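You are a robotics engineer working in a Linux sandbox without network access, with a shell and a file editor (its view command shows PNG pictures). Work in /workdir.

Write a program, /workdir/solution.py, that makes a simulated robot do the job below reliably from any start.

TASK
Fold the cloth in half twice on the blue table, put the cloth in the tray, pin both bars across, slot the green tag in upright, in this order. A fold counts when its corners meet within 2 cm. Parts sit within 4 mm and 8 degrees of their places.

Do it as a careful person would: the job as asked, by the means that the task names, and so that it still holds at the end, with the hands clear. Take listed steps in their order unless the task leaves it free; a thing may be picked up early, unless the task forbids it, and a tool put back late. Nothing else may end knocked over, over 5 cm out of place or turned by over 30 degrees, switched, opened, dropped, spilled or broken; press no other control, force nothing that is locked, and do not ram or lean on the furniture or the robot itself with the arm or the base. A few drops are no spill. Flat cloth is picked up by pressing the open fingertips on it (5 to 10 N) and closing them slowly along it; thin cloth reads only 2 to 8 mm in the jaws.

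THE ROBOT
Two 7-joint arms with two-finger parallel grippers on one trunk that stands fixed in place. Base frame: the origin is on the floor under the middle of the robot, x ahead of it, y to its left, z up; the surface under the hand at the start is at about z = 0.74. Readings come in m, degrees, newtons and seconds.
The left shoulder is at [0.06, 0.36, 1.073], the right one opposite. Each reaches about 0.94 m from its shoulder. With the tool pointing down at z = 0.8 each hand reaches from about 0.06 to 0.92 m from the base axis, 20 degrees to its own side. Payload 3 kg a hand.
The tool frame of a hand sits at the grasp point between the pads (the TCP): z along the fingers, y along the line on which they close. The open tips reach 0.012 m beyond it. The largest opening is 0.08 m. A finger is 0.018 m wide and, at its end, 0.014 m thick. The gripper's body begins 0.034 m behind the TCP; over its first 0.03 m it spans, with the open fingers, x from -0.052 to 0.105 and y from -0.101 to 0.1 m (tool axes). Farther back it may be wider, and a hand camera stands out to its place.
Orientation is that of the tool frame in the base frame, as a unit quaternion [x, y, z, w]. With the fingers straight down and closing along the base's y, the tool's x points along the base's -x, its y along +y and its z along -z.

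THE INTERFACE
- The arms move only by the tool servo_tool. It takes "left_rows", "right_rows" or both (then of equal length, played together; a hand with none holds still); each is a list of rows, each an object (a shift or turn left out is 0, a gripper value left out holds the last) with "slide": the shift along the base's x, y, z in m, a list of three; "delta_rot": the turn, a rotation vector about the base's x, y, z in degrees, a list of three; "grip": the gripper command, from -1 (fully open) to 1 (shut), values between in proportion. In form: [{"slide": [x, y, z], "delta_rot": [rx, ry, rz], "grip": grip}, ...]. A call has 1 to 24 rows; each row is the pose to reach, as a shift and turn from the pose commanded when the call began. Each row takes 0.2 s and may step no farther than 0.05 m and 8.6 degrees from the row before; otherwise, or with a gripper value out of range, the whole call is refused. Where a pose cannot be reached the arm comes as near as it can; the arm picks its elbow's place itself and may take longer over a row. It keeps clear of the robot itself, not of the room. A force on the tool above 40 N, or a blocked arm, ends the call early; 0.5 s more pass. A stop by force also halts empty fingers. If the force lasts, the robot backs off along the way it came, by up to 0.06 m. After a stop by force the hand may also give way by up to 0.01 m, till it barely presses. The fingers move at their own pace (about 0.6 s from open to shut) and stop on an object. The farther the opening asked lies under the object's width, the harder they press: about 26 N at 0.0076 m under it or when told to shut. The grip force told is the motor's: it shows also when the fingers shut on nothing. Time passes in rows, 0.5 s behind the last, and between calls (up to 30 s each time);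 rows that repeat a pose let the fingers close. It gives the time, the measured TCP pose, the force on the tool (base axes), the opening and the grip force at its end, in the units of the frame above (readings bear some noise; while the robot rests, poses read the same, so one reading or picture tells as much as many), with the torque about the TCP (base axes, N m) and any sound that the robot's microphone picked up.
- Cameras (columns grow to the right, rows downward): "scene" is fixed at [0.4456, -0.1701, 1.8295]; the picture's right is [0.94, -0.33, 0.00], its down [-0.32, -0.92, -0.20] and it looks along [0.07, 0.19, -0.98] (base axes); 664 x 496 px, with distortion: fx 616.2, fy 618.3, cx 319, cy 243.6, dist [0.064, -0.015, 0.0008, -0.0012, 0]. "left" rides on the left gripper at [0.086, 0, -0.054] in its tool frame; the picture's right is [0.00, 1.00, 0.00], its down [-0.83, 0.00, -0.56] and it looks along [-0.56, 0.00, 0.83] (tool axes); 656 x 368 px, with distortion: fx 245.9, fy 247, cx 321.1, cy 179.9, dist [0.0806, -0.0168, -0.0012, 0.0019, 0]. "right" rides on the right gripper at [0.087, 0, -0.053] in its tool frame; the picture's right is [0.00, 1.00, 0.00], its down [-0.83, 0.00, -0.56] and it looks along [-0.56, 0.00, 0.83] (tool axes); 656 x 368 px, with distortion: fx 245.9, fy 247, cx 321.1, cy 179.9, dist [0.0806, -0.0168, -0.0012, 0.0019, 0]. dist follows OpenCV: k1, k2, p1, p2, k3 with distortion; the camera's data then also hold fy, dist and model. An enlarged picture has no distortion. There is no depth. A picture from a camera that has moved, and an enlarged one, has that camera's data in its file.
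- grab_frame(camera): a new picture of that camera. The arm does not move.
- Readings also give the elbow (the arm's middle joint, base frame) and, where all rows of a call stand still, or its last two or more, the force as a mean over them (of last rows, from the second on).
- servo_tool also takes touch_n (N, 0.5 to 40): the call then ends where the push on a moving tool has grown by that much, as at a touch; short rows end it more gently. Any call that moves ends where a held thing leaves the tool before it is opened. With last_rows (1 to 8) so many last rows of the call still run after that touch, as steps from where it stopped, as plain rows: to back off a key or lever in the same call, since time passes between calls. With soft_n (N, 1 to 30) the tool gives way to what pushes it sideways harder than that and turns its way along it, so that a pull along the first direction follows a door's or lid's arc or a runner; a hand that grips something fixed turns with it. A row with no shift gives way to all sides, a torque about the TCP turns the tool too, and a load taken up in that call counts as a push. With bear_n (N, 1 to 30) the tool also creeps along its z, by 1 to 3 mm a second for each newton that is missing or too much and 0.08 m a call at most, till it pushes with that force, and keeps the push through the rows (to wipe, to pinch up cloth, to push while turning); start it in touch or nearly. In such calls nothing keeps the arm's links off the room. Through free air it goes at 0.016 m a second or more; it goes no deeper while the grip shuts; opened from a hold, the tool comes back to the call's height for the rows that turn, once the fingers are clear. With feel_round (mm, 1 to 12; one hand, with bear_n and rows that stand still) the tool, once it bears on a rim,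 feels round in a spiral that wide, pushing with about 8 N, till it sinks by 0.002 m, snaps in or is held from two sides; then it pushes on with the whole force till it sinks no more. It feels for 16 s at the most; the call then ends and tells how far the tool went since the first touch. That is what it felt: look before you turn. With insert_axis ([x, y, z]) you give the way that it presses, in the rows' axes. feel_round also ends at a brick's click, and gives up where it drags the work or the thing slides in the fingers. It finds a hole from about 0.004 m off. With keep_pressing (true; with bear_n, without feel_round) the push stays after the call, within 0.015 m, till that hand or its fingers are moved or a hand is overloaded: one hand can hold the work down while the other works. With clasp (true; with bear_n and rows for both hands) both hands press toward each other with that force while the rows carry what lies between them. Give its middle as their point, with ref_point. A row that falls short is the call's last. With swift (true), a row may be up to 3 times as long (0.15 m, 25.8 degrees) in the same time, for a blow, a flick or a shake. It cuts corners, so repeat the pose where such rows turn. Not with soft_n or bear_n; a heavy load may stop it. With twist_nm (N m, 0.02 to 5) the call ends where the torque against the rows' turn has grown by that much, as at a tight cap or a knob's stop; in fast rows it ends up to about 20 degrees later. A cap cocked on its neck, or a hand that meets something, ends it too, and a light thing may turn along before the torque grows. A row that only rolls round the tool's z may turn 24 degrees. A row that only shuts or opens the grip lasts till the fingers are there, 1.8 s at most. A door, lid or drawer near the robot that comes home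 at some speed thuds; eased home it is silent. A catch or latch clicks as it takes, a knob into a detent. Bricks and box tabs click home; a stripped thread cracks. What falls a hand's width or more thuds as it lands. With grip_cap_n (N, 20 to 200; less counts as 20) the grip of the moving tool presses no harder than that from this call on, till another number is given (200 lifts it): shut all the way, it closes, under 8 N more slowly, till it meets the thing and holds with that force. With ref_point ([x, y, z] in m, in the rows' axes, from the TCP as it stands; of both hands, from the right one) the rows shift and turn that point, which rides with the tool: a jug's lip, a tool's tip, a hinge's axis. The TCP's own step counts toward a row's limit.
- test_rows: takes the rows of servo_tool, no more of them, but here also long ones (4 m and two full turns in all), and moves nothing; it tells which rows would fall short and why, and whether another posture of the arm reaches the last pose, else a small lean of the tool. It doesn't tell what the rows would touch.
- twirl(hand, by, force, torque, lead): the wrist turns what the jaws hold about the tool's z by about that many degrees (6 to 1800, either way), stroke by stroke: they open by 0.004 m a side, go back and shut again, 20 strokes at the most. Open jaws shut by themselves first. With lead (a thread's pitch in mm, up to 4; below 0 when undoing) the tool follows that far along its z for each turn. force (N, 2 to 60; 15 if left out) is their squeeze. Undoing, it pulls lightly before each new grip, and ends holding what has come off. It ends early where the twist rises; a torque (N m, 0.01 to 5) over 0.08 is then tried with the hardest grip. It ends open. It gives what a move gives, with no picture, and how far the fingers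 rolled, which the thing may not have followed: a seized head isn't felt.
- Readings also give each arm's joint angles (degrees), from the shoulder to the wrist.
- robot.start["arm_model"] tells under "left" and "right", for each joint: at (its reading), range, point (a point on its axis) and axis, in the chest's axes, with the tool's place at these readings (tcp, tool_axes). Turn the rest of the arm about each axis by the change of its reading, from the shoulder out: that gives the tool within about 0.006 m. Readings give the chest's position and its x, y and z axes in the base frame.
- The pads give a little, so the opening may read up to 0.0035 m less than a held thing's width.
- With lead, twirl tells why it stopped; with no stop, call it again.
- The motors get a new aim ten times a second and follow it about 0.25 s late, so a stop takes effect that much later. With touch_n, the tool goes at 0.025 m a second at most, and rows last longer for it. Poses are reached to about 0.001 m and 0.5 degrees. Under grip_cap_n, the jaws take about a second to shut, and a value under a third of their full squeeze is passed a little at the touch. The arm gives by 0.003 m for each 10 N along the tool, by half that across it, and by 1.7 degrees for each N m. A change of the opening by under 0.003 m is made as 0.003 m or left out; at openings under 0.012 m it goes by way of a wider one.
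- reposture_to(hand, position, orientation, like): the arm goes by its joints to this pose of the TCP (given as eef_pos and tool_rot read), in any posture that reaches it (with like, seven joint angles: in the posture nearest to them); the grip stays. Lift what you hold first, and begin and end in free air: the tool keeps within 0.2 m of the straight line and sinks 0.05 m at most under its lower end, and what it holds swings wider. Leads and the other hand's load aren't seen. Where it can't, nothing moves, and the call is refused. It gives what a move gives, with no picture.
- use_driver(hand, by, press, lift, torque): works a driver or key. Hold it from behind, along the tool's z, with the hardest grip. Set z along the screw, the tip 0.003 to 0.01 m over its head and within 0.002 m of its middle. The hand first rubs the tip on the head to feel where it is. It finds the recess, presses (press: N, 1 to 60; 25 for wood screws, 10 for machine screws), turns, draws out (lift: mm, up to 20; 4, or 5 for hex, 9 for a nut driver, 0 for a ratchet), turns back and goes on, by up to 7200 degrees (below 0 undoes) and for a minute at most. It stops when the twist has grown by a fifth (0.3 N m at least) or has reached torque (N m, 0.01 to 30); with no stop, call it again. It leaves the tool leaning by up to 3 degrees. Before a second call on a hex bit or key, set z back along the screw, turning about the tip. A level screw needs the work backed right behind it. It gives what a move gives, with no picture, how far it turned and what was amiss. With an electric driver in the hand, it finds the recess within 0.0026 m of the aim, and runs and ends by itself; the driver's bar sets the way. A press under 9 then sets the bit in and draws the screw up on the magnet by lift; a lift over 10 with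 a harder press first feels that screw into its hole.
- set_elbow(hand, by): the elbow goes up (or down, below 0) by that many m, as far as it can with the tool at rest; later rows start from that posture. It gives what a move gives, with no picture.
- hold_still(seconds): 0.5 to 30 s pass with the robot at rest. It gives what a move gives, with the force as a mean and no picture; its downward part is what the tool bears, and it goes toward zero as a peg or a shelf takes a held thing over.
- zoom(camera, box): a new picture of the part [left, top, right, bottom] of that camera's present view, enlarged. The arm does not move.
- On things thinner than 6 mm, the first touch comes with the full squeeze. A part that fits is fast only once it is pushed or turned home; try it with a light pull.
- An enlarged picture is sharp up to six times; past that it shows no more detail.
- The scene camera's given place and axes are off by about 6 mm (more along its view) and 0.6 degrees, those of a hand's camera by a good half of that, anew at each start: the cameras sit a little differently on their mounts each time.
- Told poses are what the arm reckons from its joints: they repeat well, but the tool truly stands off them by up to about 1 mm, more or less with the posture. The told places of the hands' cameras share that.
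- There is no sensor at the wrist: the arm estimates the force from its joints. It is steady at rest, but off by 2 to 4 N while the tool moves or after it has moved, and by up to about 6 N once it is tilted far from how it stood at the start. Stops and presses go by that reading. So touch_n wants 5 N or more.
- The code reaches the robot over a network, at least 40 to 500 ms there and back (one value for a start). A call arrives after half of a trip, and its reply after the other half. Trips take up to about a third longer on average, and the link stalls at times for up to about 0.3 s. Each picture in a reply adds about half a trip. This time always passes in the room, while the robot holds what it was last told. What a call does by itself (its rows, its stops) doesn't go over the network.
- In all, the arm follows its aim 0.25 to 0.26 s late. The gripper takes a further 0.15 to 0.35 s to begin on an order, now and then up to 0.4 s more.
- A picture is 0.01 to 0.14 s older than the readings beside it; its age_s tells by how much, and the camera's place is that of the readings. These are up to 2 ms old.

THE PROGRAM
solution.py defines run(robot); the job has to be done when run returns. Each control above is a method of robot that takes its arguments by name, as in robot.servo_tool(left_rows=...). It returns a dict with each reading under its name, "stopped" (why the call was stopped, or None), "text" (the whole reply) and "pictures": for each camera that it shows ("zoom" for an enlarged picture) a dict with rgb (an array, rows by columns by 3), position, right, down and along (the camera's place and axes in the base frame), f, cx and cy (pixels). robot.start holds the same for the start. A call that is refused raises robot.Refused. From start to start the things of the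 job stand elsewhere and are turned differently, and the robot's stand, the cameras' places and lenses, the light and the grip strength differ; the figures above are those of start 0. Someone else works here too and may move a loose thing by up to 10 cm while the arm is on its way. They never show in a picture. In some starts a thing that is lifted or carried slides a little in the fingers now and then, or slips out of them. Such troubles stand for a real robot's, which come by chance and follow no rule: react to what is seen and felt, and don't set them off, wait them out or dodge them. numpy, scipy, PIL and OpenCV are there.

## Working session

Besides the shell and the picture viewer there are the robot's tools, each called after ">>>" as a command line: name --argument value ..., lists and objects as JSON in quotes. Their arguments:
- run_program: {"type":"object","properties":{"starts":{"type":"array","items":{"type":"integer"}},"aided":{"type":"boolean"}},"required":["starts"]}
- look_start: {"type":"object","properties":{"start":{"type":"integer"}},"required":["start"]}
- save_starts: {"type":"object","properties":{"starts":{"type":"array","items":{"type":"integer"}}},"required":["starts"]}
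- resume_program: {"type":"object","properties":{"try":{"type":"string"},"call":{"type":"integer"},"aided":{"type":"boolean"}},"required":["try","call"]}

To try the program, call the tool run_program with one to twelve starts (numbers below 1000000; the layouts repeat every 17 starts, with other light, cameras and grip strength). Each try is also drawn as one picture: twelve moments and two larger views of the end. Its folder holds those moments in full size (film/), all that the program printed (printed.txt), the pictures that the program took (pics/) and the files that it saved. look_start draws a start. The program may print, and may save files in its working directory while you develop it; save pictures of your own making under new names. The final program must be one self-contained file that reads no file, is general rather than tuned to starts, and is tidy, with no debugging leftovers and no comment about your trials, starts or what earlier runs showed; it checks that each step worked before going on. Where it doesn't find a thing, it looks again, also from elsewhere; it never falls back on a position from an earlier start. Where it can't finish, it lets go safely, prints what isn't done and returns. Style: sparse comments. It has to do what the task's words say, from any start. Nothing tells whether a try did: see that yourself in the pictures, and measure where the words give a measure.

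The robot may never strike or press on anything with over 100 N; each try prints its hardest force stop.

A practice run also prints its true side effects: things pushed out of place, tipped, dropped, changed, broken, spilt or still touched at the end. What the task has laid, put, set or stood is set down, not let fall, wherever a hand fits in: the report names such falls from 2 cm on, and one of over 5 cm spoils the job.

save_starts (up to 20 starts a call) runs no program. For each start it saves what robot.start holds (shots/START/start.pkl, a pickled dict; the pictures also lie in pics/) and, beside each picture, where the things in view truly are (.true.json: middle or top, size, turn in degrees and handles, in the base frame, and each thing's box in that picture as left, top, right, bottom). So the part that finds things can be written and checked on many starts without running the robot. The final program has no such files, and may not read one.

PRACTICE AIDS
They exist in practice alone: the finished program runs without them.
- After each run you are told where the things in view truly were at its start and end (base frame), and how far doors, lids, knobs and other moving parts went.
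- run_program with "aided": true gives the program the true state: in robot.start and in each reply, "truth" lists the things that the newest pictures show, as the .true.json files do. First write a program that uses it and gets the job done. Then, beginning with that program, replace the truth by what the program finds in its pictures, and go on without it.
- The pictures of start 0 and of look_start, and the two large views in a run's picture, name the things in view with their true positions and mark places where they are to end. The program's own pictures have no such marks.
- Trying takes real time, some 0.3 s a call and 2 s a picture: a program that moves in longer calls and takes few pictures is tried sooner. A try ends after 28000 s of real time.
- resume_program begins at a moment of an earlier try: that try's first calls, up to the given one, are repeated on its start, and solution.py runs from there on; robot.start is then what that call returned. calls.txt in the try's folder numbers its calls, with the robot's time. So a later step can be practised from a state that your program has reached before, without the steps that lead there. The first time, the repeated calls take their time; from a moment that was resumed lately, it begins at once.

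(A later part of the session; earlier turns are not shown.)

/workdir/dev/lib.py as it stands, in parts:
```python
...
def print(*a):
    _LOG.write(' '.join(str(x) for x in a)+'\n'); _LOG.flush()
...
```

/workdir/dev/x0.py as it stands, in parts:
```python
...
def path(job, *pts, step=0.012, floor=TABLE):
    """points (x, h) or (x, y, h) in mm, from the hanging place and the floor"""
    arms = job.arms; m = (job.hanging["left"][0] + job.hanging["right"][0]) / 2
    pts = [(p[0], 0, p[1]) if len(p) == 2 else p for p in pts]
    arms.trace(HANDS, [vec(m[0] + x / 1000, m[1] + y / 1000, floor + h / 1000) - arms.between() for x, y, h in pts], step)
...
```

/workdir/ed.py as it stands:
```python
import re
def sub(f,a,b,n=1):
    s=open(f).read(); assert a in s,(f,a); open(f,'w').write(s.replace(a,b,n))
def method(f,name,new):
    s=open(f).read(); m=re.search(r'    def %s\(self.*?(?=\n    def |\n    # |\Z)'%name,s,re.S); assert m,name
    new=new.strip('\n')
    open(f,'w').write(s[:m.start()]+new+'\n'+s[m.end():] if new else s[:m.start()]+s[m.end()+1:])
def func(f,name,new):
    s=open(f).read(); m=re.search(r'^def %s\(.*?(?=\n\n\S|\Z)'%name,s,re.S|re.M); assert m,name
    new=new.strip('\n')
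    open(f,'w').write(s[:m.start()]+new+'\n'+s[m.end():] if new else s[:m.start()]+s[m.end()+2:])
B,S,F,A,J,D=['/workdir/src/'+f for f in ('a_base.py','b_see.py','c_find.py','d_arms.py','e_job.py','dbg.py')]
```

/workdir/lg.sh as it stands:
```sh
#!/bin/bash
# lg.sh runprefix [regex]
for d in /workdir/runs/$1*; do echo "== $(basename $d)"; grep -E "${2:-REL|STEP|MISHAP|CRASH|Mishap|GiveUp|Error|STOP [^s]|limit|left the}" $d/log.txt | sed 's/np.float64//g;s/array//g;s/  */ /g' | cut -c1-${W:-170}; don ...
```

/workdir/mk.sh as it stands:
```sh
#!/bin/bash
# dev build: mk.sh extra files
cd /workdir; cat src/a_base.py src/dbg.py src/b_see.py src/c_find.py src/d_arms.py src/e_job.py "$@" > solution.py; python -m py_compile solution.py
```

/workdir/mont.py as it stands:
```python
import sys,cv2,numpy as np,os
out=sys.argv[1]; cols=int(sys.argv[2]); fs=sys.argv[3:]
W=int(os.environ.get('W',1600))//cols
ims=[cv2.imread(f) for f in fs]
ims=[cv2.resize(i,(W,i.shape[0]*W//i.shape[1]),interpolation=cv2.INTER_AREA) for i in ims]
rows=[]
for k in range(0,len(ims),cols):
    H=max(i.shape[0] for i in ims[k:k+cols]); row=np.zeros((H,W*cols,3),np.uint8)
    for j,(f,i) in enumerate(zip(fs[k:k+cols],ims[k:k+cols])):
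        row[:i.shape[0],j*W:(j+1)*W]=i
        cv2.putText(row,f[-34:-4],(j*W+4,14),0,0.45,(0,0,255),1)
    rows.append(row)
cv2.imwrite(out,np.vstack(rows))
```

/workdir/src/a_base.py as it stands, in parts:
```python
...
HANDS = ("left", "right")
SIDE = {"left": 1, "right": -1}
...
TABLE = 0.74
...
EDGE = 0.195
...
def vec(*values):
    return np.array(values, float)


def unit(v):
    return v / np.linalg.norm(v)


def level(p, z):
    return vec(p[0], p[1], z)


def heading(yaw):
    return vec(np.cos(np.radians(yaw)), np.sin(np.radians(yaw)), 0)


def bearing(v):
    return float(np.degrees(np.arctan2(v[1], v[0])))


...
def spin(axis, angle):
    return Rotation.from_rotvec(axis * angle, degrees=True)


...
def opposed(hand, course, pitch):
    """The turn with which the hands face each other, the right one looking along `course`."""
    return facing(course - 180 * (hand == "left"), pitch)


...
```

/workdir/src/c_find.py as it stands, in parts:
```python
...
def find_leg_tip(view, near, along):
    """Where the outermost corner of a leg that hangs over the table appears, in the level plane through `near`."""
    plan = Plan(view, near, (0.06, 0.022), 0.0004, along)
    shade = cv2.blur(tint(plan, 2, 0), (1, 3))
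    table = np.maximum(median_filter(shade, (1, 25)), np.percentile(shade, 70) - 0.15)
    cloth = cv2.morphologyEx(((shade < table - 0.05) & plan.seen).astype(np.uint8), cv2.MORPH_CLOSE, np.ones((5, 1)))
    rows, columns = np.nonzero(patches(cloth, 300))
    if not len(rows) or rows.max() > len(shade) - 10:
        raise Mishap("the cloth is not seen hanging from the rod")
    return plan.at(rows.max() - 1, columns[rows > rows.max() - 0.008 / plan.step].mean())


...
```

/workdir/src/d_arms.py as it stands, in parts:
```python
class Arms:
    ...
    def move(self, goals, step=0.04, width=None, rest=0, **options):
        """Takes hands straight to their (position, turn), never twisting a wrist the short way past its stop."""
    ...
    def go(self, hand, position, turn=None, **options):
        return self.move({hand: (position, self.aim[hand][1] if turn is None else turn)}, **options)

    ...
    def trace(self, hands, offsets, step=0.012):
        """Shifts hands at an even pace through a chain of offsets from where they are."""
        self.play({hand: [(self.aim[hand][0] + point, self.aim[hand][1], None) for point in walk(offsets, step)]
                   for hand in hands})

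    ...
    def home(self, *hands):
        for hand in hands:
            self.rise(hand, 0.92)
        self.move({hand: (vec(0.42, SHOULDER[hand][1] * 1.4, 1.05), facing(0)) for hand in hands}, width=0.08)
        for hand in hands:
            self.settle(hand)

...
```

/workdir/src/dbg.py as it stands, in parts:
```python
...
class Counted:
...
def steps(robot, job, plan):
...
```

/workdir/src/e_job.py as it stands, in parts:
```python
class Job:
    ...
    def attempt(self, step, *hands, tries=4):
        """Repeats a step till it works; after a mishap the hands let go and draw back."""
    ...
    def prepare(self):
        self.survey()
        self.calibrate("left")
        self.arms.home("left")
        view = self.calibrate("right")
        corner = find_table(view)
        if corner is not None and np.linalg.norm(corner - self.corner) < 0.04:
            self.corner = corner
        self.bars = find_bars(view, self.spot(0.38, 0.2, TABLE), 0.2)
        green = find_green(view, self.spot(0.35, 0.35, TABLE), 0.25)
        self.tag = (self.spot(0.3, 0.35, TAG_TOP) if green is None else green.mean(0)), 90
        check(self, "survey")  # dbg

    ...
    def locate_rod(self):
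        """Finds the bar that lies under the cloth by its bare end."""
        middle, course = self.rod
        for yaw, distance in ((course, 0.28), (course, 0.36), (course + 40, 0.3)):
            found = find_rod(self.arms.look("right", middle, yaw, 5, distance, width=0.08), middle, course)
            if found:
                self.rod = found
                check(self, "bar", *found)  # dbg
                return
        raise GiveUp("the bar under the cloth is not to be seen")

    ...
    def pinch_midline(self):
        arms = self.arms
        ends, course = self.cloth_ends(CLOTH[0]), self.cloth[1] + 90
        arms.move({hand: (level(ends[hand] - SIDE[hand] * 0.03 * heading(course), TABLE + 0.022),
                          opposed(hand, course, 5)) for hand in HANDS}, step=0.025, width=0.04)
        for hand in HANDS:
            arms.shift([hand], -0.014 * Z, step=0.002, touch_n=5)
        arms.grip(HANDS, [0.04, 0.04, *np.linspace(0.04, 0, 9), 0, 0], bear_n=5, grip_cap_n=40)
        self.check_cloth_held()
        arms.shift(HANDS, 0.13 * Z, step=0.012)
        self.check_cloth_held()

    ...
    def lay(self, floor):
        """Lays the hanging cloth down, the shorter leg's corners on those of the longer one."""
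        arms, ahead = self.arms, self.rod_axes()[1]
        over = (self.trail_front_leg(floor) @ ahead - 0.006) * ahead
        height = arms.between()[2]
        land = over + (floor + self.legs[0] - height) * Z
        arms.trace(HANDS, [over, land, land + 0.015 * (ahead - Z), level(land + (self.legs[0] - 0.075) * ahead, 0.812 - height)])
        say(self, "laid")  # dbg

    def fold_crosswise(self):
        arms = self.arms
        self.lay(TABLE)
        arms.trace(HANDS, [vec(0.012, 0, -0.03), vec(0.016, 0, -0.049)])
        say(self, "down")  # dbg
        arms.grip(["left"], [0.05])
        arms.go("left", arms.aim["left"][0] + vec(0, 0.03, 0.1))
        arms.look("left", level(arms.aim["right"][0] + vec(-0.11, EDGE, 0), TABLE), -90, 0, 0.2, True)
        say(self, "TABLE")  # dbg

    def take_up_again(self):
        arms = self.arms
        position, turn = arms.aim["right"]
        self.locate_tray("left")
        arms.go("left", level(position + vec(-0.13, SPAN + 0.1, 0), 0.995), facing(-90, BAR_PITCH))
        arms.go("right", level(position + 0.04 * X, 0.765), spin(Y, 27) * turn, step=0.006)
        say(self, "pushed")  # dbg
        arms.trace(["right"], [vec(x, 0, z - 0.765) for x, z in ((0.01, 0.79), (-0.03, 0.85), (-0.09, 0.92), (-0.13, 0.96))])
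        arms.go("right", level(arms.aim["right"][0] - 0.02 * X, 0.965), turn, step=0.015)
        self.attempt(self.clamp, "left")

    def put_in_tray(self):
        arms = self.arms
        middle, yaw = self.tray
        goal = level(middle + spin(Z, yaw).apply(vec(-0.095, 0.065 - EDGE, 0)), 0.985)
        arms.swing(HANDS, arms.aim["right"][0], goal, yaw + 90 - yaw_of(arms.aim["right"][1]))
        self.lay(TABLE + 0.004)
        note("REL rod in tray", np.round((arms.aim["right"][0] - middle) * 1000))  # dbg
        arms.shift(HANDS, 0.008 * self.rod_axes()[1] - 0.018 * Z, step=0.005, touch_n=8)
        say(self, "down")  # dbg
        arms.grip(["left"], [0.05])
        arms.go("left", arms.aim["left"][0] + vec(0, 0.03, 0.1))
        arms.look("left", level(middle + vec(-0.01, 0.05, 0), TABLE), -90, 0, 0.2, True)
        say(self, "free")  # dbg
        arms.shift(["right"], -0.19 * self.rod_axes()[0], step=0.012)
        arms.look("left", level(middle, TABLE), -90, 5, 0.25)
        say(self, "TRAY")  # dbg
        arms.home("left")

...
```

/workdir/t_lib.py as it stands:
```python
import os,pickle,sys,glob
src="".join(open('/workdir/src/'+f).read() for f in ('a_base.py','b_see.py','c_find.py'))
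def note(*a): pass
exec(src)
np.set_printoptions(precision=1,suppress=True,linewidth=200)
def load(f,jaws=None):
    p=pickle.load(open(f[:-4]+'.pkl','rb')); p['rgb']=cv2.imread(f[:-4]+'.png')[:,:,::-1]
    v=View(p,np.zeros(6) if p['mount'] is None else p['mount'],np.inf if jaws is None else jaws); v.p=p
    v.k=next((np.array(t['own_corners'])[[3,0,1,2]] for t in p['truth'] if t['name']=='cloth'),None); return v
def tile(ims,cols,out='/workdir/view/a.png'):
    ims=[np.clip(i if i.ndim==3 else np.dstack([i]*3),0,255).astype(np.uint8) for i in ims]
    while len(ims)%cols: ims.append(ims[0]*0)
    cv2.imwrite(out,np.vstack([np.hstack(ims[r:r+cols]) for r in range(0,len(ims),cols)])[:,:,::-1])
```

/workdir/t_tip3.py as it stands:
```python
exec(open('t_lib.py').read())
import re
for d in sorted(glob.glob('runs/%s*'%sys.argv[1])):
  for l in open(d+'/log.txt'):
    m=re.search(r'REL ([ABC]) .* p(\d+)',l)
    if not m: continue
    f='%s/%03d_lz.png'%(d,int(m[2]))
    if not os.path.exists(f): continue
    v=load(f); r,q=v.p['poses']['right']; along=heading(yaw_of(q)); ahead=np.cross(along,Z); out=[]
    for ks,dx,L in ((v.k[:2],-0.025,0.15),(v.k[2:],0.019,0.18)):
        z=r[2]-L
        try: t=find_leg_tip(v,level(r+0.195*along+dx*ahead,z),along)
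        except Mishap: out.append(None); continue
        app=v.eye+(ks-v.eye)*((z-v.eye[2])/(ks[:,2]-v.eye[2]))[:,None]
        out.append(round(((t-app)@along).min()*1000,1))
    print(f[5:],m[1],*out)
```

View /workdir/view/a.png

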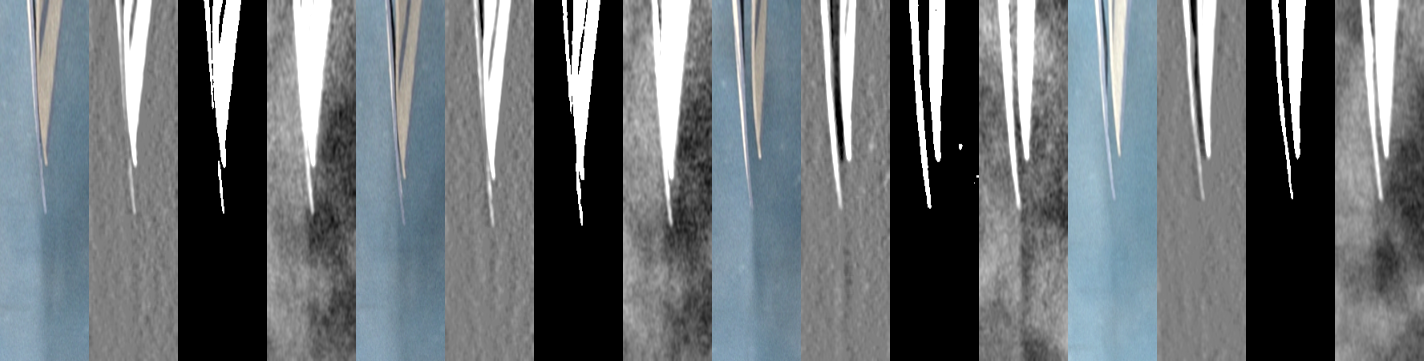

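```bash
cd /workdir; cp -r src src_bak4; cat > p.py <<'E'
from ed import *
sub(F,"cv2.MORPH_CLOSE, np.ones((5, 1)))","cv2.MORPH_CLOSE, np.ones((9, 7)))")
sub(J,'''        arms.move({hand: (level(ends[hand] - SIDE[hand] * 0.03 * heading(course), TABLE + 0.022),
                          opposed(hand, course, 5)) for hand in HANDS}, step=0.025, width=0.04)''',
'''        # The upper layer takes up the fold's loop, so the lower one is left a little longer.
        arms.move({hand: (level(ends[hand] + spin(Z, course).apply(vec(-SIDE[hand] * 0.03, -0.004, 0)), TABLE + 0.022),
                          opposed(hand, course, 5)) for hand in HANDS}, step=0.025, width=0.04)''')
sub(J,'''        middle, course = self.rod
        for yaw, distance in ((course, 0.28)''','''        middle, course = self.rod
        self.arms.home("left")
        for yaw, distance in ((course, 0.28)''')
sub(J,'''        arms.home("left")
        arms.go("right", level(middle + 0.07''','''        arms.home("left")
        arms.go("right", level(middle + 0.07''')
sub(J,"vec(-0.095, 0.065 - EDGE, 0)","vec(-0.112, 0.065 - EDGE, 0)")
sub(J,"(self.legs[0] - 0.075) * ahead","(self.legs[0] - 0.085) * ahead")
sub(J,"arms.trace(HANDS, [vec(0.012, 0, -0.03), vec(0.016, 0, -0.049)])","arms.trace(HANDS, [vec(0.008, 0, -0.03), vec(0.01, 0, -0.049)])")
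sub(J,"position + 0.04 * X, 0.765","position + 0.056 * X, 0.765")
sub(J,"vec(-0.11, EDGE, 0), TABLE), -90, 0, 0.2, True)","vec(-0.1, EDGE, 0), TABLE), -90, 0, 0.2, True)")
E
python3 p.py; for r in 080 083 079 078; do python3 t_tip3.py $r | awk '{printf "%s %s %s; ", $2,$3,$4} END {print ""}'; done
cat > dev/r3.py <<'E'


def run(robot):
    robot = Counted(robot); job = Job(robot); arms = job.arms
    A = lambda n, *h: (n, lambda: job.attempt(getattr(job, n), *h))
    P = lambda n: (n, getattr(job, n))
    try:
        steps(robot, job, [P("prepare"), A("fold_lengthwise", *HANDS), P("hang_on_rod"), P("fold_crosswise"), P("take_up_again"), P("put_in_tray")])
    except Exception:
        import traceback; note("CRASH", traceback.format_exc()[-500:].replace("\n", " | "))
E
./mk.sh dev/r3.py
```

```text
A -0.4 -2.1; B -0.1 -0.6; C 0.6 -0.0; A 1.2 -0.2; B 0.1 0.0; C -0.4 -0.1; A 5.6 -1.2; B 0.2 0.0; 
A -0.2 -0.5; B 0.2 -0.1; C 0.7 -0.1; A -0.2 -1.3; B 0.3 -0.4; C 0.1 0.3; A 0.1 -1.7; B -0.0 0.2; C -0.7 -0.6; A -0.2 -0.7; B -0.5 -0.2; A -0.2 -0.7; B -0.6 -0.5; C -0.2 -0.4; 
A -0.8 -2.4; B -0.6 -0.7; C -0.2 -0.6; A -1.1 -1.3; B -0.1 -0.6; A 0.1 0.0; B 1.1 0.6; C 0.6 0.1; A -0.2 -0.2; B 0.6 0.8; C 0.9 -0.1; 
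```

>>> run_program --starts '[4,7]' --aided true

```text
start 4: the program ran to its end; ended at 328 s after 163 calls; force stops 0; side effects: ks bar is still touched; picture: runs/084_start4/film.png
truly, at the start (base frame, m): cloth middle [0.523, -0.036, 0.741], its own corners [[0.398, 0.158, 0.741], [0.38, -0.202, 0.742], [0.639, -0.224, 0.741], [0.657, 0.135, 0.741]], 100% lying open; blue table top [0.649, 0.415, 0.74], turned -90.0 degrees; tray top [0.545, 0.315, 0.744], turned -90.0 degrees; keeper bar middle [0.705, -0.045, 0.748], turned -92.0 degrees; keeper bar middle [0.76, -0.064, 0.748], turned -92.0 degrees; green tag middle [0.705, 0.13, 0.78], turned -90.0 degrees; tray middle [0.539, 0.315, 0.767], turned -90.0 degrees; swatch pad middle [0.6, 0.515, 0.752], turned -180.0 degrees; binding roll middle [0.46, 0.515, 0.756], turned 90.0 degrees; leaflet middle [0.843, 0.425, 0.873], turned -90.0 degrees; red tag middle [0.765, 0.13, 0.78], turned -90.0 degrees; brown mailer right inner wall middle [0.52, 0.614, 0.741], turned to 0.0 degrees (shut 90.0, open 0.0); brown mailer right wall top middle [0.52, 0.645, 0.741], turned to 0.0 degrees (shut 90.0, open 0.0); brown mailer right outer wall middle [0.52, 0.678, 0.741], turned to 0.0 degrees (shut 90.0, open 0.0); brown mailer right back ear middle [0.611, 0.682, 0.741], turned to 0.0 degrees (shut 90.0, open 0.0); label roll middle [0.898, -0.18, 0.76], turned 90.0 degrees
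truly, at the end (base frame, m): cloth middle [0.553, 0.308, 0.752], its own corners [[0.47, 0.385, 0.745], [0.486, 0.372, 0.745], [0.48, 0.357, 0.745], [0.485, 0.382, 0.747]], 27% lying open; blue table top [0.649, 0.415, 0.74], turned -90.0 degrees; tray top [0.545, 0.315, 0.744], turned -90.0 degrees; keeper bar middle [0.573, 0.065, 0.787], turned -90.0 degrees; keeper bar middle [0.763, -0.064, 0.748], turned -91.0 degrees; green tag middle [0.705, 0.13, 0.78], turned -90.0 degrees; red tag middle [0.765, 0.13, 0.78], turned -90.0 degrees; binding roll middle [0.46, 0.515, 0.756], turned 90.0 degrees; label roll middle [0.89, 0.045, 0.76], turned 90.0 degrees; label roll middle [0.898, -0.03, 0.76], turned 90.0 degrees; label roll middle [0.89, -0.105, 0.76], turned 90.0 degrees; tray middle [0.539, 0.315, 0.767], turned -90.0 degrees; brown mailer right inner wall middle [0.52, 0.614, 0.741], turned to 0.0 degrees (shut 90.0, open 0.0); swatch pad middle [0.6, 0.515, 0.752], turned -180.0 degrees; brown mailer right wall top middle [0.52, 0.645, 0.741], turned to 0.0 degrees (shut 90.0, open 0.0); brown mailer right front ear middle [0.428, 0.682, 0.741], turned to -0.0 degrees (shut 90.0, open 0.0)
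truly, parts that move: brown mailer right inner wall turns from 90 (shut) to 0 (open) degrees: 0 at the start, 0 to 0 on the way, 0 at the end; brown mailer right wall top turns from 90 (shut) to 0 (open) degrees: 0 at the start, 0 to 0 on the way, 0 at the end; brown mailer right outer wall turns from 90 (shut) to 0 (open) degrees: 0 at the start, 0 to 0 on the way, 0 at the end; brown mailer right back ear turns from 90 (shut) to 0 (open) degrees: 0 at the start, 0 to 0 on the way, 0 at the end; brown mailer right front ear turns from 90 (shut) to 0 (open) degrees: -0 at the start, -0 to -0 on the way, -0 at the end

start 7: the program ran to its end; ended at 223 s after 113 calls; force stops 0; side effects: ks bar is still touched; picture: runs/084_start7/film.png
truly, at the start (base frame, m): cloth middle [0.512, -0.065, 0.741], its own corners [[0.366, 0.113, 0.741], [0.389, -0.246, 0.742], [0.649, -0.239, 0.741], [0.626, 0.12, 0.741]], 100% lying open; blue table top [0.649, 0.365, 0.74], turned -90.0 degrees; tray top [0.545, 0.265, 0.744], turned -90.0 degrees; keeper bar middle [0.821, -0.1, 0.748], turned -89.0 degrees; keeper bar middle [0.696, -0.148, 0.748], turned -88.0 degrees; green tag middle [0.705, 0.08, 0.78], turned -90.0 degrees; tray middle [0.539, 0.265, 0.767], turned -90.0 degrees; binding roll middle [0.46, 0.465, 0.756], turned 90.0 degrees; swatch pad middle [0.6, 0.465, 0.752], turned -180.0 degrees; red tag middle [0.765, 0.08, 0.78], turned -90.0 degrees; leaflet middle [0.843, 0.375, 0.873], turned -90.0 degrees
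truly, at the end (base frame, m): cloth middle [0.429, -0.033, 0.868], its own corners [[0.416, 0.02, 0.785], [0.449, -0.011, 0.769], [0.451, 0.014, 0.754], [0.407, 0.027, 0.797]], 11% lying open; blue table top [0.649, 0.365, 0.74], turned -90.0 degrees; tray top [0.545, 0.265, 0.744], turned -90.0 degrees; keeper bar middle [0.821, -0.1, 0.748], turned -89.0 degrees; keeper bar middle [0.429, -0.086, 0.945], turned -90.0 degrees; green tag middle [0.705, 0.08, 0.78], turned -90.0 degrees; tray middle [0.539, 0.265, 0.767], turned -90.0 degrees; red tag middle [0.765, 0.08, 0.78], turned -90.0 degrees
truly, parts that move: brown mailer right inner wall turns from 90 (shut) to 0 (open) degrees: 0 at the start, 0 to 0 on the way, 0 at the end; brown mailer right front ear turns from 90 (shut) to 0 (open) degrees: -0 at the start, -0 to -0 on the way, -0 at the end; brown mailer right wall top turns from 90 (shut) to 0 (open) degrees: 0 at the start, 0 to 0 on the way, 0 at the end; brown mailer right outer wall turns from 90 (shut) to 0 (open) degrees: 0 at the start, 0 to 0 on the way, 0 at the end; brown mailer right back ear turns from 90 (shut) to 0 (open) degrees: 0 at the start, 0 to 0 on the way, 0 at the end; brown mailer front wall turns from 90 (shut) to 0 (open) degrees: 0 at the start, 0 to 0 on the way, 0 at the end
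```

```bash
cd /workdir; W=150 ./lg.sh 084 "REL|STEP|MISHAP|CRASH|STOP [^s]|rod score|ERR bar"; grep CRASH runs/084_start7/log.txt
```

```text
== 084_start4
 0.0 STEP prepare call 0
 38.1 STEP fold_lengthwise call 20
 69.6 REL draped L [-1. 3. -1.] R [-17. 2. 0.] from rod None top 0.763
 69.6 STEP hang_on_rod call 33
 80.0 ERR bar [-0.2 0.2] 0.4
 107.3 ERR bar [0.1 0. ] -0.5
 112.0 REL strip miss [138.9 17.3] yaw 1.5
 138.3 REL draped L [-2. 19. -1.] R [ 4. 14. 0.] from rod [102. -28. -15.] top 0.765
 146.9 rod score 0.38
 146.9 ERR bar [0.4 2.1] 0.5
 150.7 REL strip miss [-7.1 -9.3] yaw -2.7
 174.9 REL draped L [ 0. 19. -2.] R [10. 16. 0.] from rod [109. -18. -15.] top 0.762
 183.4 rod score 0.37
 183.4 ERR bar [ 0.4 -0.2] -0.5
 187.1 REL strip miss [2.7 3.5] yaw 0.1
 210.6 REL lifted x -25 -15 16 18 | u 202 202 193 183 | L 132 153 177 188 | GAP 73 top 0.973 p21
 210.6 REL settled x -25 -15 16 18 | u 202 202 193 183 | L 132 153 177 188 | GAP 73 top 0.973 p21
 218.2 REL turned x -24 -15 16 19 | u 202 201 191 181 | L 133 154 177 189 | GAP 74 top 0.972 p21
 222.8 REL A x -24 -15 16 19 | u 202 201 191 181 | L 133 154 177 189 | GAP 74 top 0.972 p22
 226.2 REL B x -24 -15 16 19 | u 201 201 191 181 | L 133 154 177 189 | GAP 73 top 0.972 p23
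 226.2 REL legs [153.1 179.3]
 230.1 REL C x -30 -27 18 19 | u 201 201 192 181 | L 132 154 178 190 | GAP 79 top 0.976 p24
 230.1 REL back [203. -27.]
 230.1 STEP fold_crosswise call 112
 234.2 REL drag x -28 -24 -35 -39 | u 203 203 191 184 | L 132 153 160 160 | GAP 36 top 0.913 p24
 235.9 REL hover x -25 -20 -9 -13 | u 202 202 193 185 | L 132 153 160 160 | GAP 35 top 0.913 p25
 235.9 REL miss 17.2 -9.2
 238.5 REL hover x -23 -18 4 -1 | u 202 202 197 191 | L 132 153 160 160 | GAP 39 top 0.913 p26
 238.5 REL miss 28.6 -6.0
 240.9 REL hover x -21 -17 11 6 | u 202 201 199 193 | L 132 153 160 160 | GAP 43 top 0.913 p27
 240.9 REL miss 34.9 -4.4
 244.2 REL laid x -86 -103 -97 -100 | u 202 201 198 192 | L 67 69 71 72 | GAP 18 top 0.825 p27
 245.9 REL down x -93 -111 -105 -108 | u 202 204 199 194 | L 19 21 23 24 | GAP 18 top 0.787 p27
 257.4 REL TABLE x -91 -109 -103 -106 | u 203 205 200 194 | L 18 20 22 23 | GAP 18 top 0.789 p28
 257.4 STEP take_up_again call 127
 268.5 REL pushed x -127 -147 -142 -144 | u 206 207 202 197 | L 20 22 24 25 | GAP 20 top 0.775 p29
 277.1 REL A x -23 -23 16 18 | u 204 204 194 172 | L 130 152 179 190 | GAP 79 top 0.973 p30
 280.4 REL B x -23 -23 16 18 | u 203 203 195 173 | L 130 152 179 190 | GAP 79 top 0.972 p31
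 280.4 REL legs [150.3 178.2]
 289.8 REL C x -24 -25 10 11 | u 205 203 196 171 | L 129 152 178 190 | GAP 78 top 0.976 p32
 289.8 REL back [205.8 -24.9]
 289.8 STEP put_in_tray call 143
 301.5 REL drag x -30 -28 -43 -47 | u 206 207 195 173 | L 129 151 159 159 | GAP 48 top 0.915 p32
 303.2 REL hover x -21 -21 -15 -20 | u 207 205 196 175 | L 129 151 159 159 | GAP 44 top 0.916 p33
 303.2 REL miss 9.1 -8.8
 305.7 REL hover x -22 -21 2 -6 | u 206 206 203 186 | L 129 151 159 159 | GAP 39 top 0.916 p34
 305.7 REL miss 22.8 -1.6
 308.9 REL laid x -80 -93 -82 -88 | u 210 214 202 186 | L 66 68 68 68 | GAP 28 top 0.824 p34
 308.9 REL rod in tray [ 23. -148. 38.]
 310.4 REL down x -93 -107 -91 -97 | u 212 215 202 187 | L 48 50 50 50 | GAP 30 top 0.807 p34
 315.7 REL free x -91 -106 -90 -96 | u 211 214 201 186 | L 48 50 50 50 | GAP 30 top 0.802 p35
 322.0 REL TRAY x -90 -105 -89 -95 | u 401 404 391 376 | L 48 50 50 50 | GAP 30 top 0.771 p36
== 084_start7
 0.0 STEP prepare call 0
 40.6 STEP fold_lengthwise call 21
 72.1 REL draped L [ 4. 4. -2.] R [-29. 3. 0.] from rod None top 0.765
 72.1 STEP hang_on_rod call 34
 84.9 ERR bar [-1.3 1. ] -0.3
 113.5 ERR bar [-0.1 0.1] 0.2
 118.5 REL strip miss [141.9 14. ] yaw 0.3
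 150.0 REL draped L [ 1. 8. -2.] R [-27. 39. 0.] from rod [105. -6. -15.] top 0.771
 158.9 rod score 0.39
 158.9 ERR bar [-0.7 3.7] 1.2
 163.0 REL strip miss [ 5. -1.9] yaw -1.6
 185.8 REL lifted x -22 -11 21 20 | u 197 195 166 191 | L 150 162 180 193 | GAP 61 top 0.968 p19
 185.8 REL settled x -22 -11 21 20 | u 197 195 166 191 | L 150 162 180 193 | GAP 61 top 0.968 p19
 193.2 REL turned x -20 -11 21 23 | u 197 190 159 183 | L 169 180 196 211 | GAP 62 top 0.958 p19
 197.3 REL A x -21 -12 20 23 | u 197 190 159 184 | L 168 179 196 210 | GAP 63 top 0.959 p20
 200.9 REL B x -22 -13 20 22 | u 198 190 160 184 | L 168 179 196 211 | GAP 63 top 0.958 p21
 200.9 MISHAP clamp the cloth is not seen hanging from the rod
 204.3 REL A x -22 -13 20 22 | u 198 190 160 184 | L 168 179 196 210 | GAP 63 top 0.958 p22
 207.7 REL B x -22 -13 20 22 | u 198 190 160 184 | L 168 179 196 211 | GAP 63 top 0.958 p23
 207.7 MISHAP clamp the cloth is not seen hanging from the rod
 211.1 REL A x -22 -13 20 22 | u 198 190 160 184 | L 168 179 196 211 | GAP 63 top 0.958 p24
 214.7 REL B x -22 -13 20 22 | u 197 190 159 184 | L 168 179 196 211 | GAP 63 top 0.958 p25
 214.7 MISHAP clamp the cloth is not seen hanging from the rod
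 217.9 REL A x -22 -13 20 22 | u 198 190 160 184 | L 168 180 196 211 | GAP 63 top 0.958 p26
 221.3 REL B x -22 -13 20 22 | u 198 190 160 184 | L 168 180 196 211 | GAP 63 top 0.958 p27
 221.3 MISHAP clamp the cloth is not seen hanging from the rod
 223.1 CRASH ^^^^^^^^^^^^^^^ | File "solution.py", line 217, in steps | note("STEP", name, "call", robot.n); step() | ~~~~^^ | File "solution.py", lin
 223.1 CRASH ^^^^^^^^^^^^^^^ |   File "solution.py", line 217, in steps |     note("STEP", name, "call", robot.n); step() |                                          ~~~~^^ |   File "solution.py", line 1087, in hang_on_rod |     self.present_rod() |     ~~~~~~~~~~~~~~~~^^ |   File "solution.py", line 1077, in present_rod |     self.attempt(self.clamp, "left") |     ~~~~~~~~~~~~^^^^^^^^^^^^^^^^^^^^ |   File "solution.py", line 717, in attempt |     raise GiveUp(trouble) | <run_path>.GiveUp: the cloth is not seen hanging from the rod | 
```

```bash
cd /workdir; grep -H "draped.*rod None" runs/0[6-8]*/log.txt | sed 's/runs.//;s/.log.txt//;s/  */ /g' | cut -c1-110; grep -B14 -m1 "draped" runs/084_start7/log.txt | cut -c1-200;  grep -B14 -m1 "draped" runs/083_start3/log.txt | cut -c1-200; W=1500 python3 mont.py view/a.png 3 runs/084_start7/01[2-3]_[lr].png runs/084_start7/01[5-6]_[lr].png runs/084_start4/01[2-3]_[lr].png
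```

```text
074_start2: 82.4 REL draped L [ 1. 9. -2.] R [-2. 10. -1.] from hands [ 110. 1. -118.] from rod None top 0.756
074_start4: 73.0 REL draped L [ 1. 9. -2.] R [-4. 10. -1.] from hands [ 110. -0. -118.] from rod None top 0.75
078_start2: 76.5 REL draped L [ 3. 8. -2.] R [-36. 10. 0.] from rod None top 0.756
078_start8: 83.5 REL draped L [ 0. 10. -2.] R [-3. 11. -1.] from rod None top 0.756
079_start2: 78.1 REL draped L [ 3. 9. -2.] R [-4. 8. -1.] from rod None top 0.757
079_start8: 87.1 REL draped L [ 3. 8. -2.] R [-4. 9. -1.] from rod None top 0.757
080_start1: 72.7 REL draped L [ 2. 9. -2.] R [-2. 9. -1.] from rod None top 0.757
080_start3: 73.5 REL draped L [ 2. 10. -2.] R [-4. 10. -1.] from rod None top 0.757
081_start2: 82.5 REL draped L [ 3. 9. -2.] R [-4. 9. -1.] from rod None top 0.757
081_start2: 118.2 REL draped L [ 4. 10. -2.] R [-3. 9. -1.] from rod None top 0.757
081_start2: 143.1 REL draped L [15. 8. -2.] R [-3. 6. -1.] from rod None top 0.762
081_start2: 174.1 REL draped L [16. 7. -2.] R [-5. 6. -1.] from rod None top 0.763
081_start2: 200.8 REL draped L [16. 7. -2.] R [-4. 5. -1.] from rod None top 0.762
081_start2: 232.0 REL draped L [29. 8. -2.] R [ 0. -4. -2.] from rod None top 0.768
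081_start2: 288.7 REL draped L [34. 12. -2.] R [32. 7. -1.] from rod None top 0.774
081_start3: 73.8 REL draped L [-2. 11. -1.] R [-3. 10. -1.] from rod None top 0.757
081_start3: 99.0 REL draped L [ 3. 9. -2.] R [-2. 10. -1.] from rod None top 0.757
081_start3: 124.2 REL draped L [ 3. 10. -2.] R [-3. 9. -1.] from rod None top 0.757
081_start3: 153.9 REL draped L [ 3. 9. -2.] R [-4. 9. -1.] from rod None top 0.757
081_start3: 183.3 REL draped L [ 2. 10. -2.] R [-3. 9. -1.] from rod None top 0.757
081_start3: 217.9 REL draped L [34. 26. -2.] R [-3. -1. -1.] from rod None top 0.759
081_start3: 248.3 REL draped L [69. 38. -1.] R [-2. -9. -2.] from rod None top 0.772
081_start3: 286.1 REL draped L [75. 16. -2.] R [16. 18. 0.] from rod None top 0.769
081_start3: 313.4 REL draped L [ 83. 25. -13.] R [20. 31. 0.] from rod None top 0.77
082_start2: 81.0 REL draped L [ 3. 9. -2.] R [-4. 8. -1.] from rod None top 0.757
082_start2: 110.5 REL draped L [ 3. 10. -2.] R [-4. 9. -1.] from rod None top 0.756
082_start2: 144.6 REL draped L [ 2. 10. -2.] R [-3. 9. -1.] from rod None top 0.757
082_start2: 173.9 REL draped L [ 4. 10. -2.] R [-4. 9. -1.] from rod None top 0.757
082_start2: 208.3 REL draped L [ 3. 11. -2.] R [-4. 10. -1.] from rod None top 0.757
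082_start2: 238.1 REL draped L [ 3. 11. -2.] R [-3. 10. -1.] from rod None top 0.756
082_start2: 268.6 REL draped L [ 4. 11. -2.] R [-4. 10. -1.] from rod None top 0.756
082_start2: 293.5 REL draped L [ 4. 11. -2.] R [-4. 10. -1.] from rod None top 0.757
082_start3: 72.2 REL draped L [ 2. 9. -2.] R [-3. 9. -1.] from rod None top 0.757
082_start3: 105.1 REL draped L [ 4. 9. -2.] R [-4. 9. -1.] from rod None top 0.757
082_start3: 133.8 REL draped L [ 2. 10. -2.] R [-4. 9. -1.] from rod None top 0.757
082_start3: 161.6 REL draped L [ 2. 10. -2.] R [-4. 9. -1.] from rod None top 0.757
082_start3: 194.2 REL draped L [ 2. 10. -2.] R [-4. 9. -1.] from rod None top 0.757
082_start3: 227.1 REL draped L [ 3. 11. -2.] R [-3. 11. -1.] from rod None top 0.756
082_start3: 255.8 REL draped L [ 2. 12. -2.] R [-3. 11. -1.] from rod None top 0.756
082_start3: 284.3 REL draped L [ 2. 11. -2.] R [-4. 10. -1.] from rod None top 0.757
083_start3: 80.0 REL draped L [ 2. 9. -2.] R [-4. 9. -1.] from rod None top 0.756
083_start6: 70.0 REL draped L [ 2. 10. -2.] R [-4. 8. -1.] from rod None top 0.757
084_start4: 69.6 REL draped L [-1. 3. -1.] R [-17. 2. 0.] from rod None top 0.763
084_start7: 72.1 REL draped L [ 4. 4. -2.] R [-29. 3. 0.] from rod None top 0.765
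  46.5   pic 008_l
  46.5   pic 009_r
  46.5   end width 263
  46.5   end width 262
  46.5 ERR ends [array([ 2.7, -0.2]), array([-1.4,  3.4])]
  48.8   mv l [504.3  86.4 762.6] w40.0 F[ 0 -1  1] J[ 16  32  14 128 -26  27 -34] | r [ 519.9 -209.   762.7] w40.0 F[ 0 -1  1] J[ 23  27  -4 137  -9  18 -65] 
  50.9   mv l [504.1  86.4 755.2] w40.0 F[-1  0  1] J[ 16  33  13 127 -27  26 -34] STOP stopped in row 7 (left hand): the force on the tool changed by as much as was as
  53.1   mv r [ 520.  -208.8  754.5] w40.0 F[1 0 1] J[ 23  28  -4 136  -9  17 -65] STOP stopped in row 7 (right hand): the force on the tool changed by as much as was a
  57.1   mv l [504.1  86.1 755.1] w2.5 F[ 0 -1  5] J[ 17  33  13 127 -27  26 -34] | r [ 520.1 -208.7  754.2] w2.2 F[-1  0  5] J[ 23  28  -4 136  -9  17 -65] 
  60.1   mv l [503.9  86.5 883.1] w2.5 F[-1 -1 -1] J[ 11  15  22 131 -15  40 -43] | r [ 519.2 -208.7  882.9] w2.0 F[ 0 -1 -2] J[ 22   8  -2 140  -8  34 -67] 
  64.0   mv l [678.7  68.2 878.4] w2.5 F[ 0  0 -1] J[ 12  39  17  92 -19  54 -52] | r [ 678.7 -228.   877.9] w2.0 F[-2  0 -1] J[ 16  29  -3 108  -5  45 -73] 
  69.0   mv l [528.9  68.  759.3] w2.5 F[ 0 -1 -1] J[ 16  35  14 121 -26  30 -38] | r [ 529.1 -227.6  758.7] w2.0 F[0 0 2] J[ 22  28  -5 136  -8  18 -65] 
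  70.6   mv l [529.1  68.1 759.2] w40.5 F[ 0  0 -2] J[ 16  35  14 121 -26  30 -38] | r [ 528.7 -227.8  758.8] w40.0 F[0 0 1] J[ 22  28  -5 136  -8  18 -65] 
  72.1   mv l [528.8  68.5 859.6] w40.5 F[-1  1  0] J[ 12  22  20 124 -19  39 -44] | r [ 528.6 -228.   859.4] w40.0 F[ 0 -1 -2] J[ 21  12  -4 139  -8  31 -66] 
  72.1 REL draped L [ 4.  4. -2.] R [-29.   3.   0.] from rod None top 0.765
  47.9   pic 008_l
  47.9   pic 009_r
  47.9   end width 262
  47.9   end width 263
  47.9 ERR ends [array([ 1. , -0.8]), array([-0.1,  3.8])]
  50.5   mv l [559.8  54.5 762.4] w40.0 F[ 1 -2  0] J[ 16  39  15 114 -26  33 -43] | r [ 540.1 -239.7  762.2] w40.0 F[0 2 1] J[ 21  28  -6 135  -6  19 -65] 
  52.7   mv l [560.4  53.6 754.5] w40.0 F[ 1 -2  0] J[ 16  40  15 114 -27  33 -42] STOP stopped in row 7 (left hand): the force on the tool changed by as much as was as
  54.9   mv r [ 540.  -239.8  754.7] w40.0 F[0 1 2] J[ 21  29  -6 134  -6  18 -65] STOP stopped in row 7 (right hand): the force on the tool changed by as much as was a
  64.4   mv l [561.4  53.6 754.4] w2.6 F[ 1 -2  5] J[ 16  40  15 114 -27  32 -43] | r [ 539.8 -239.6  754.5] w2.6 F[0 1 4] J[ 21  29  -6 134  -6  18 -65] 
  67.4   mv l [560.9  54.1 880.4] w2.0 F[ 1 -2  0] J[ 12  24  21 117 -19  44 -49] | r [ 540.  -239.9  883.4] w2.6 F[0 2 0] J[ 20  10  -5 137  -7  35 -66] 
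  71.6   mv l [728.8  67.4 876.1] w2.0 F[ 1 -1 -1] J[ 13  48  16  78 -20  60 -55] | r [ 730.6 -227.5  879.2] w2.6 F[0 2 0] J[ 16  37  -5  94  -3  50 -76] 
  76.6   mv l [579.1  67.6 757.9] w2.0 F[ 1 -2  0] J[ 15  40  14 112 -25  34 -42] | r [ 579.9 -227.6  759.8] w2.6 F[1 2 1] J[ 20  32  -5 127  -6  23 -68] 
  78.4   mv l [579.   67.6 757. ] w40.0 F[ 1 -2 -1] J[ 15  40  14 112 -25  34 -42] | r [ 580.  -227.6  759.9] w39.4 F[0 2 0] J[ 20  32  -5 127  -6  23 -69] 
  80.0   mv l [579.5  68.2 856.2] w40.0 F[ 1 -1 -1] J[ 12  28  19 115 -20  43 -46] | r [ 580.3 -227.8  859.6] w39.4 F[2 2 0] J[ 19  18  -4 129  -6  34 -69] 
  80.0 REL draped L [ 2.  9. -2.] R [-4.  9. -1.] from rod None top 0.756
```

View /workdir/view/a.png

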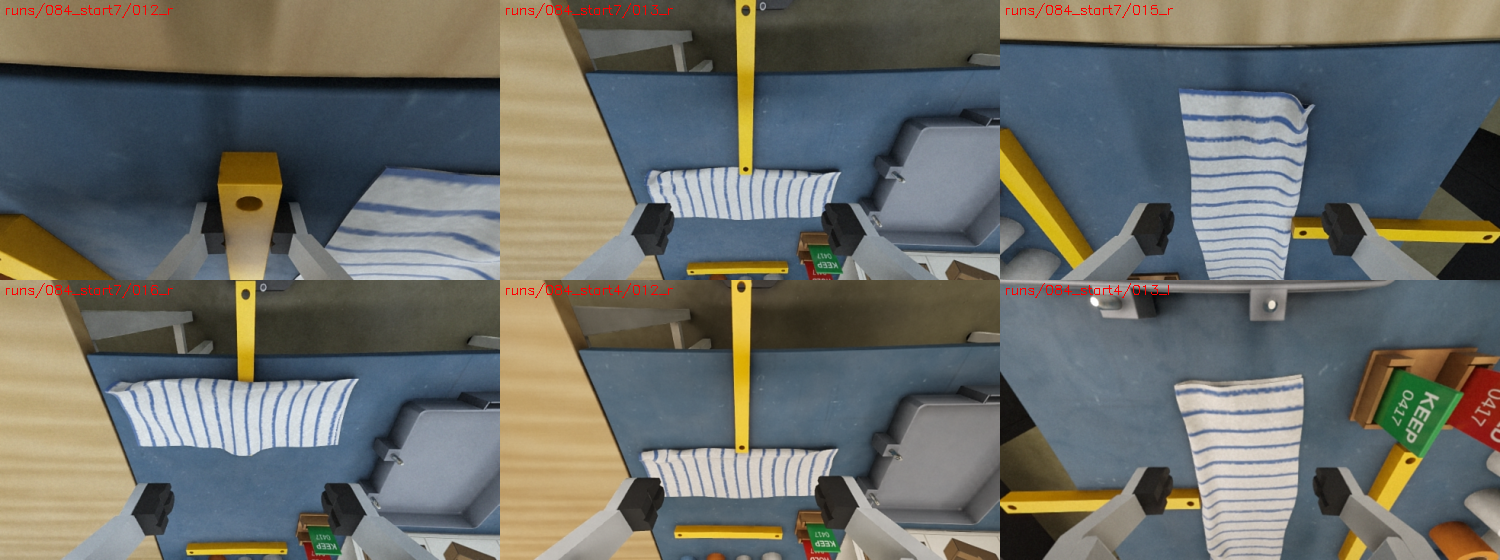

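```bash
cd /workdir; cat > t_a.py <<'E'
exec(open('t_lib.py').read())
import re
for d in sorted(glob.glob('runs/0[4-9]*')):
    if not os.path.exists(d+'/log.txt'): continue
    L=open(d+'/log.txt').read().split('\n')
    i=next((n for n,l in enumerate(L) if 'draped' in l),None)
    if i is None: continue
    pics=[re.search(r'pic (\S+)',l)[1] for l in L[:i] if ' pic ' in l]
    k=None
    for p in pics[::-1]:
        try: v=load(d+'/'+p+'.png')
        except Exception: continue
        if v.k is not None and np.linalg.norm(v.k[0]-v.k[1])>0.2: k=v.k;break
    m=[re.findall(r'\[ *([-\d.]+) +([-\d.]+) +([-\d.]+) *\] w([\d.]+)',l) for l in L[:i] if 'mv l' in l and '| r' in l]
    m=[x for x in m if len(x)==2 and float(x[0][3])<6 and float(x[0][2])<760]
    if k is None or not m: continue
    a,b=(k[0]+k[1])/2,(k[2]+k[3])/2; al=unit(a-b); ac=np.cross(al,Z); out=[]
    for h,e in zip(m[0],(a,b)):
        p=np.array(h[:3],float)/1000; out.append('%5.1f %5.1f w%s'%((p-e)@ac*1000,(p-e)@al*1000,h[3]))
    print(d[5:],out,re.sub(' +',' ',L[i].split('draped')[1])[:45], 'yaw %.1f'%(bearing(al)-90))
E
python3 t_a.py
```

```text
074_start2 ['  1.5 -32.0 w2.2', '  0.4  32.0 w2.2']  L [ 1. 9. -2.] R [-2. 10. -1.] from hands [  yaw 0.2
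074_start4 ['  0.9 -29.3 w2.2', ' -1.2  33.9 w2.2']  L [ 1. 9. -2.] R [-4. 10. -1.] from hands [  yaw -2.9
078_start2 ['  4.8 -32.0 w2.2', '  3.7  33.2 w2.4']  L [ 3. 8. -2.] R [-36. 10. 0.] from rod None yaw 0.2
078_start8 ['  4.0 -30.5 w2.5', '  2.5  33.7 w2.3']  L [ 0. 10. -2.] R [-3. 11. -1.] from rod Non yaw -2.2
079_start2 ['  1.6 -32.4 w2.2', '  0.2  32.7 w2.2']  L [ 3. 9. -2.] R [-4. 8. -1.] from rod None  yaw 0.2
079_start8 ['  1.5 -31.4 w2.3', ' -1.0  33.4 w2.3']  L [ 3. 8. -2.] R [-4. 9. -1.] from rod None  yaw -2.2
080_start1 ['  1.6 -31.4 w2.2', '  0.4  32.2 w2.2']  L [ 2. 9. -2.] R [-2. 9. -1.] from rod None  yaw 0.2
080_start3 ['  1.4 -31.9 w2.0', ' -0.2  34.2 w2.3']  L [ 2. 10. -2.] R [-4. 10. -1.] from rod Non yaw -3.7
081_start2 ['  1.5 -31.3 w2.2', '  0.4  32.1 w2.2']  L [ 3. 9. -2.] R [-4. 9. -1.] from rod None  yaw 0.2
081_start3 ['  1.6 -30.0 w2.0', ' -0.0  34.1 w2.3']  L [-2. 11. -1.] R [-3. 10. -1.] from rod Non yaw -3.7
082_start2 ['  1.3 -32.2 w2.5', '  1.0  33.2 w2.5']  L [ 3. 9. -2.] R [-4. 8. -1.] from rod None  yaw 0.2
082_start3 ['  2.2 -31.2 w2.0', '  0.1  33.8 w2.0']  L [ 2. 9. -2.] R [-3. 9. -1.] from rod None  yaw -3.7
083_start3 ['  2.0 -31.4 w2.6', ' -0.5  34.4 w2.6']  L [ 2. 9. -2.] R [-4. 9. -1.] from rod None  yaw -3.7
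083_start6 ['  2.6 -32.1 w2.1', '  1.4  34.4 w2.1']  L [ 2. 10. -2.] R [-4. 8. -1.] from rod None yaw 0.5
084_start4 ['  4.8 -29.2 w2.4', '  4.1  33.6 w2.2']  L [-1. 3. -1.] R [-17. 2. 0.] from rod None  yaw -2.9
084_start7 ['  6.1 -30.9 w2.5', '  3.3  33.6 w2.2']  L [ 4. 4. -2.] R [-29. 3. 0.] from rod None  yaw 3.7
```

```bash
cd /workdir; W=1500 python3 mont.py view/a.png 3 runs/084_start7/02[01]_lz.png runs/084_start4/02[234]_lz.png runs/084_start4/028_lz.png; grep -A12 "turned" runs/084_start7/log.txt | cut -c1-150 | head -14;  grep -A12 "REL legs .150" runs/084_start4/log.txt | cut -c1-150 | head -14
```

```text
 193.2 REL turned  x  -20  -11   21   23 | u  197  190  159  183 | L  169  180  196  211 | GAP 62 top 0.958 p19
 197.3   mv l [429.  120.5 931. ] w59.5 F[1 0 2] J[  42   -7  -13  153   55   30 -109] 
 197.3   pic 020_lz
 197.3 REL A       x  -21  -12   20   23 | u  197  190  159  184 | L  168  179  196  210 | GAP 63 top 0.959 p20
 199.1   mv l [428.7 100.1 992.3] w59.5 F[ 0 -1  1] J[ 35 -12  -1 145   7  44 -61] 
 200.9   mv l [428.9  -9.9 992.1] w59.5 F[1 0 0] J[ 39   0   5 133   7  44 -51] 
 200.9   pic 021_lz
 200.9 REL B       x  -22  -13   20   22 | u  198  190  160  184 | L  168  179  196  211 | GAP 63 top 0.958 p21
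 200.9 MISHAP clamp the cloth is not seen hanging from the rod
 202.5   mv l [429.   -9.7 992.2] w71.5 F[1 0 0] J[ 39   0   5 133   7  44 -51] 
 204.3   mv l [429.1 120.5 931.3] w59.5 F[1 1 1] J[  37   -7   -7  153   57   30 -110] 
 204.3   pic 022_lz
 204.3 REL A       x  -22  -13   20   22 | u  198  190  160  184 | L  168  179  196  210 | GAP 63 top 0.958 p22
 280.4 REL legs [150.3 178.2]
 282.1   mv l [497.2  10.9 962.4] w60.3 F[-2 -1  0] J[ 29   8   8 126   6  42 -56] 
 289.8   mv l [497.4  10.9 962.6] w25.3 F[-2  0  0] J[ 29   8   8 126   6  42 -56] 
 289.8   pic 032_lz
 289.8 REL C       x  -24  -25   10   11 | u  205  203  196  171 | L  129  152  178  190 | GAP 78 top 0.976 p32
 289.8 REL back [205.8 -24.9]
 289.8 STEP put_in_tray call 143
 296.8   mv l [434.9 332.1 981.1] w25.3 F[-1 -2  2] J[ 15 -23 -13 157   1  45 -88] | r [433.8 171.5 983.9] w21.6 F[ 2 -1 -2] J[ 43  20  12 106  -1  49
 298.6   mv l [431.4 348.7 982.8] w25.3 F[ 0 -1  1] J[ 14 -24 -15 157   0  46 -90] | r [430.8 188.4 984.7] w21.6 F[ 2  0 -2] J[ 44  22  13 103  -2  50
 301.5   mv l [501.2 348.4 901.6] w25.3 F[0 0 1] J[ 18   0 -18 148  11  33 -99] | r [500.7 188.1 904.1] w21.6 F[ 1 -1 -1] J[ 43  36   9  94  -2  46 -3
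 301.5 REL drag    x  -30  -28  -43  -47 | u  206  207  195  173 | L  129  151  159  159 | GAP 48 top 0.915 p32
 303.2   mv l [483.6 348.9 901.9] w25.3 F[-1 -2  2] J[ 18  -3 -18 152  10  32 -98] | r [483.1 188.7 904.3] w21.6 F[ 2  0 -1] J[ 43  34  10  97  -2  45
 303.2   pic 033_lz
```

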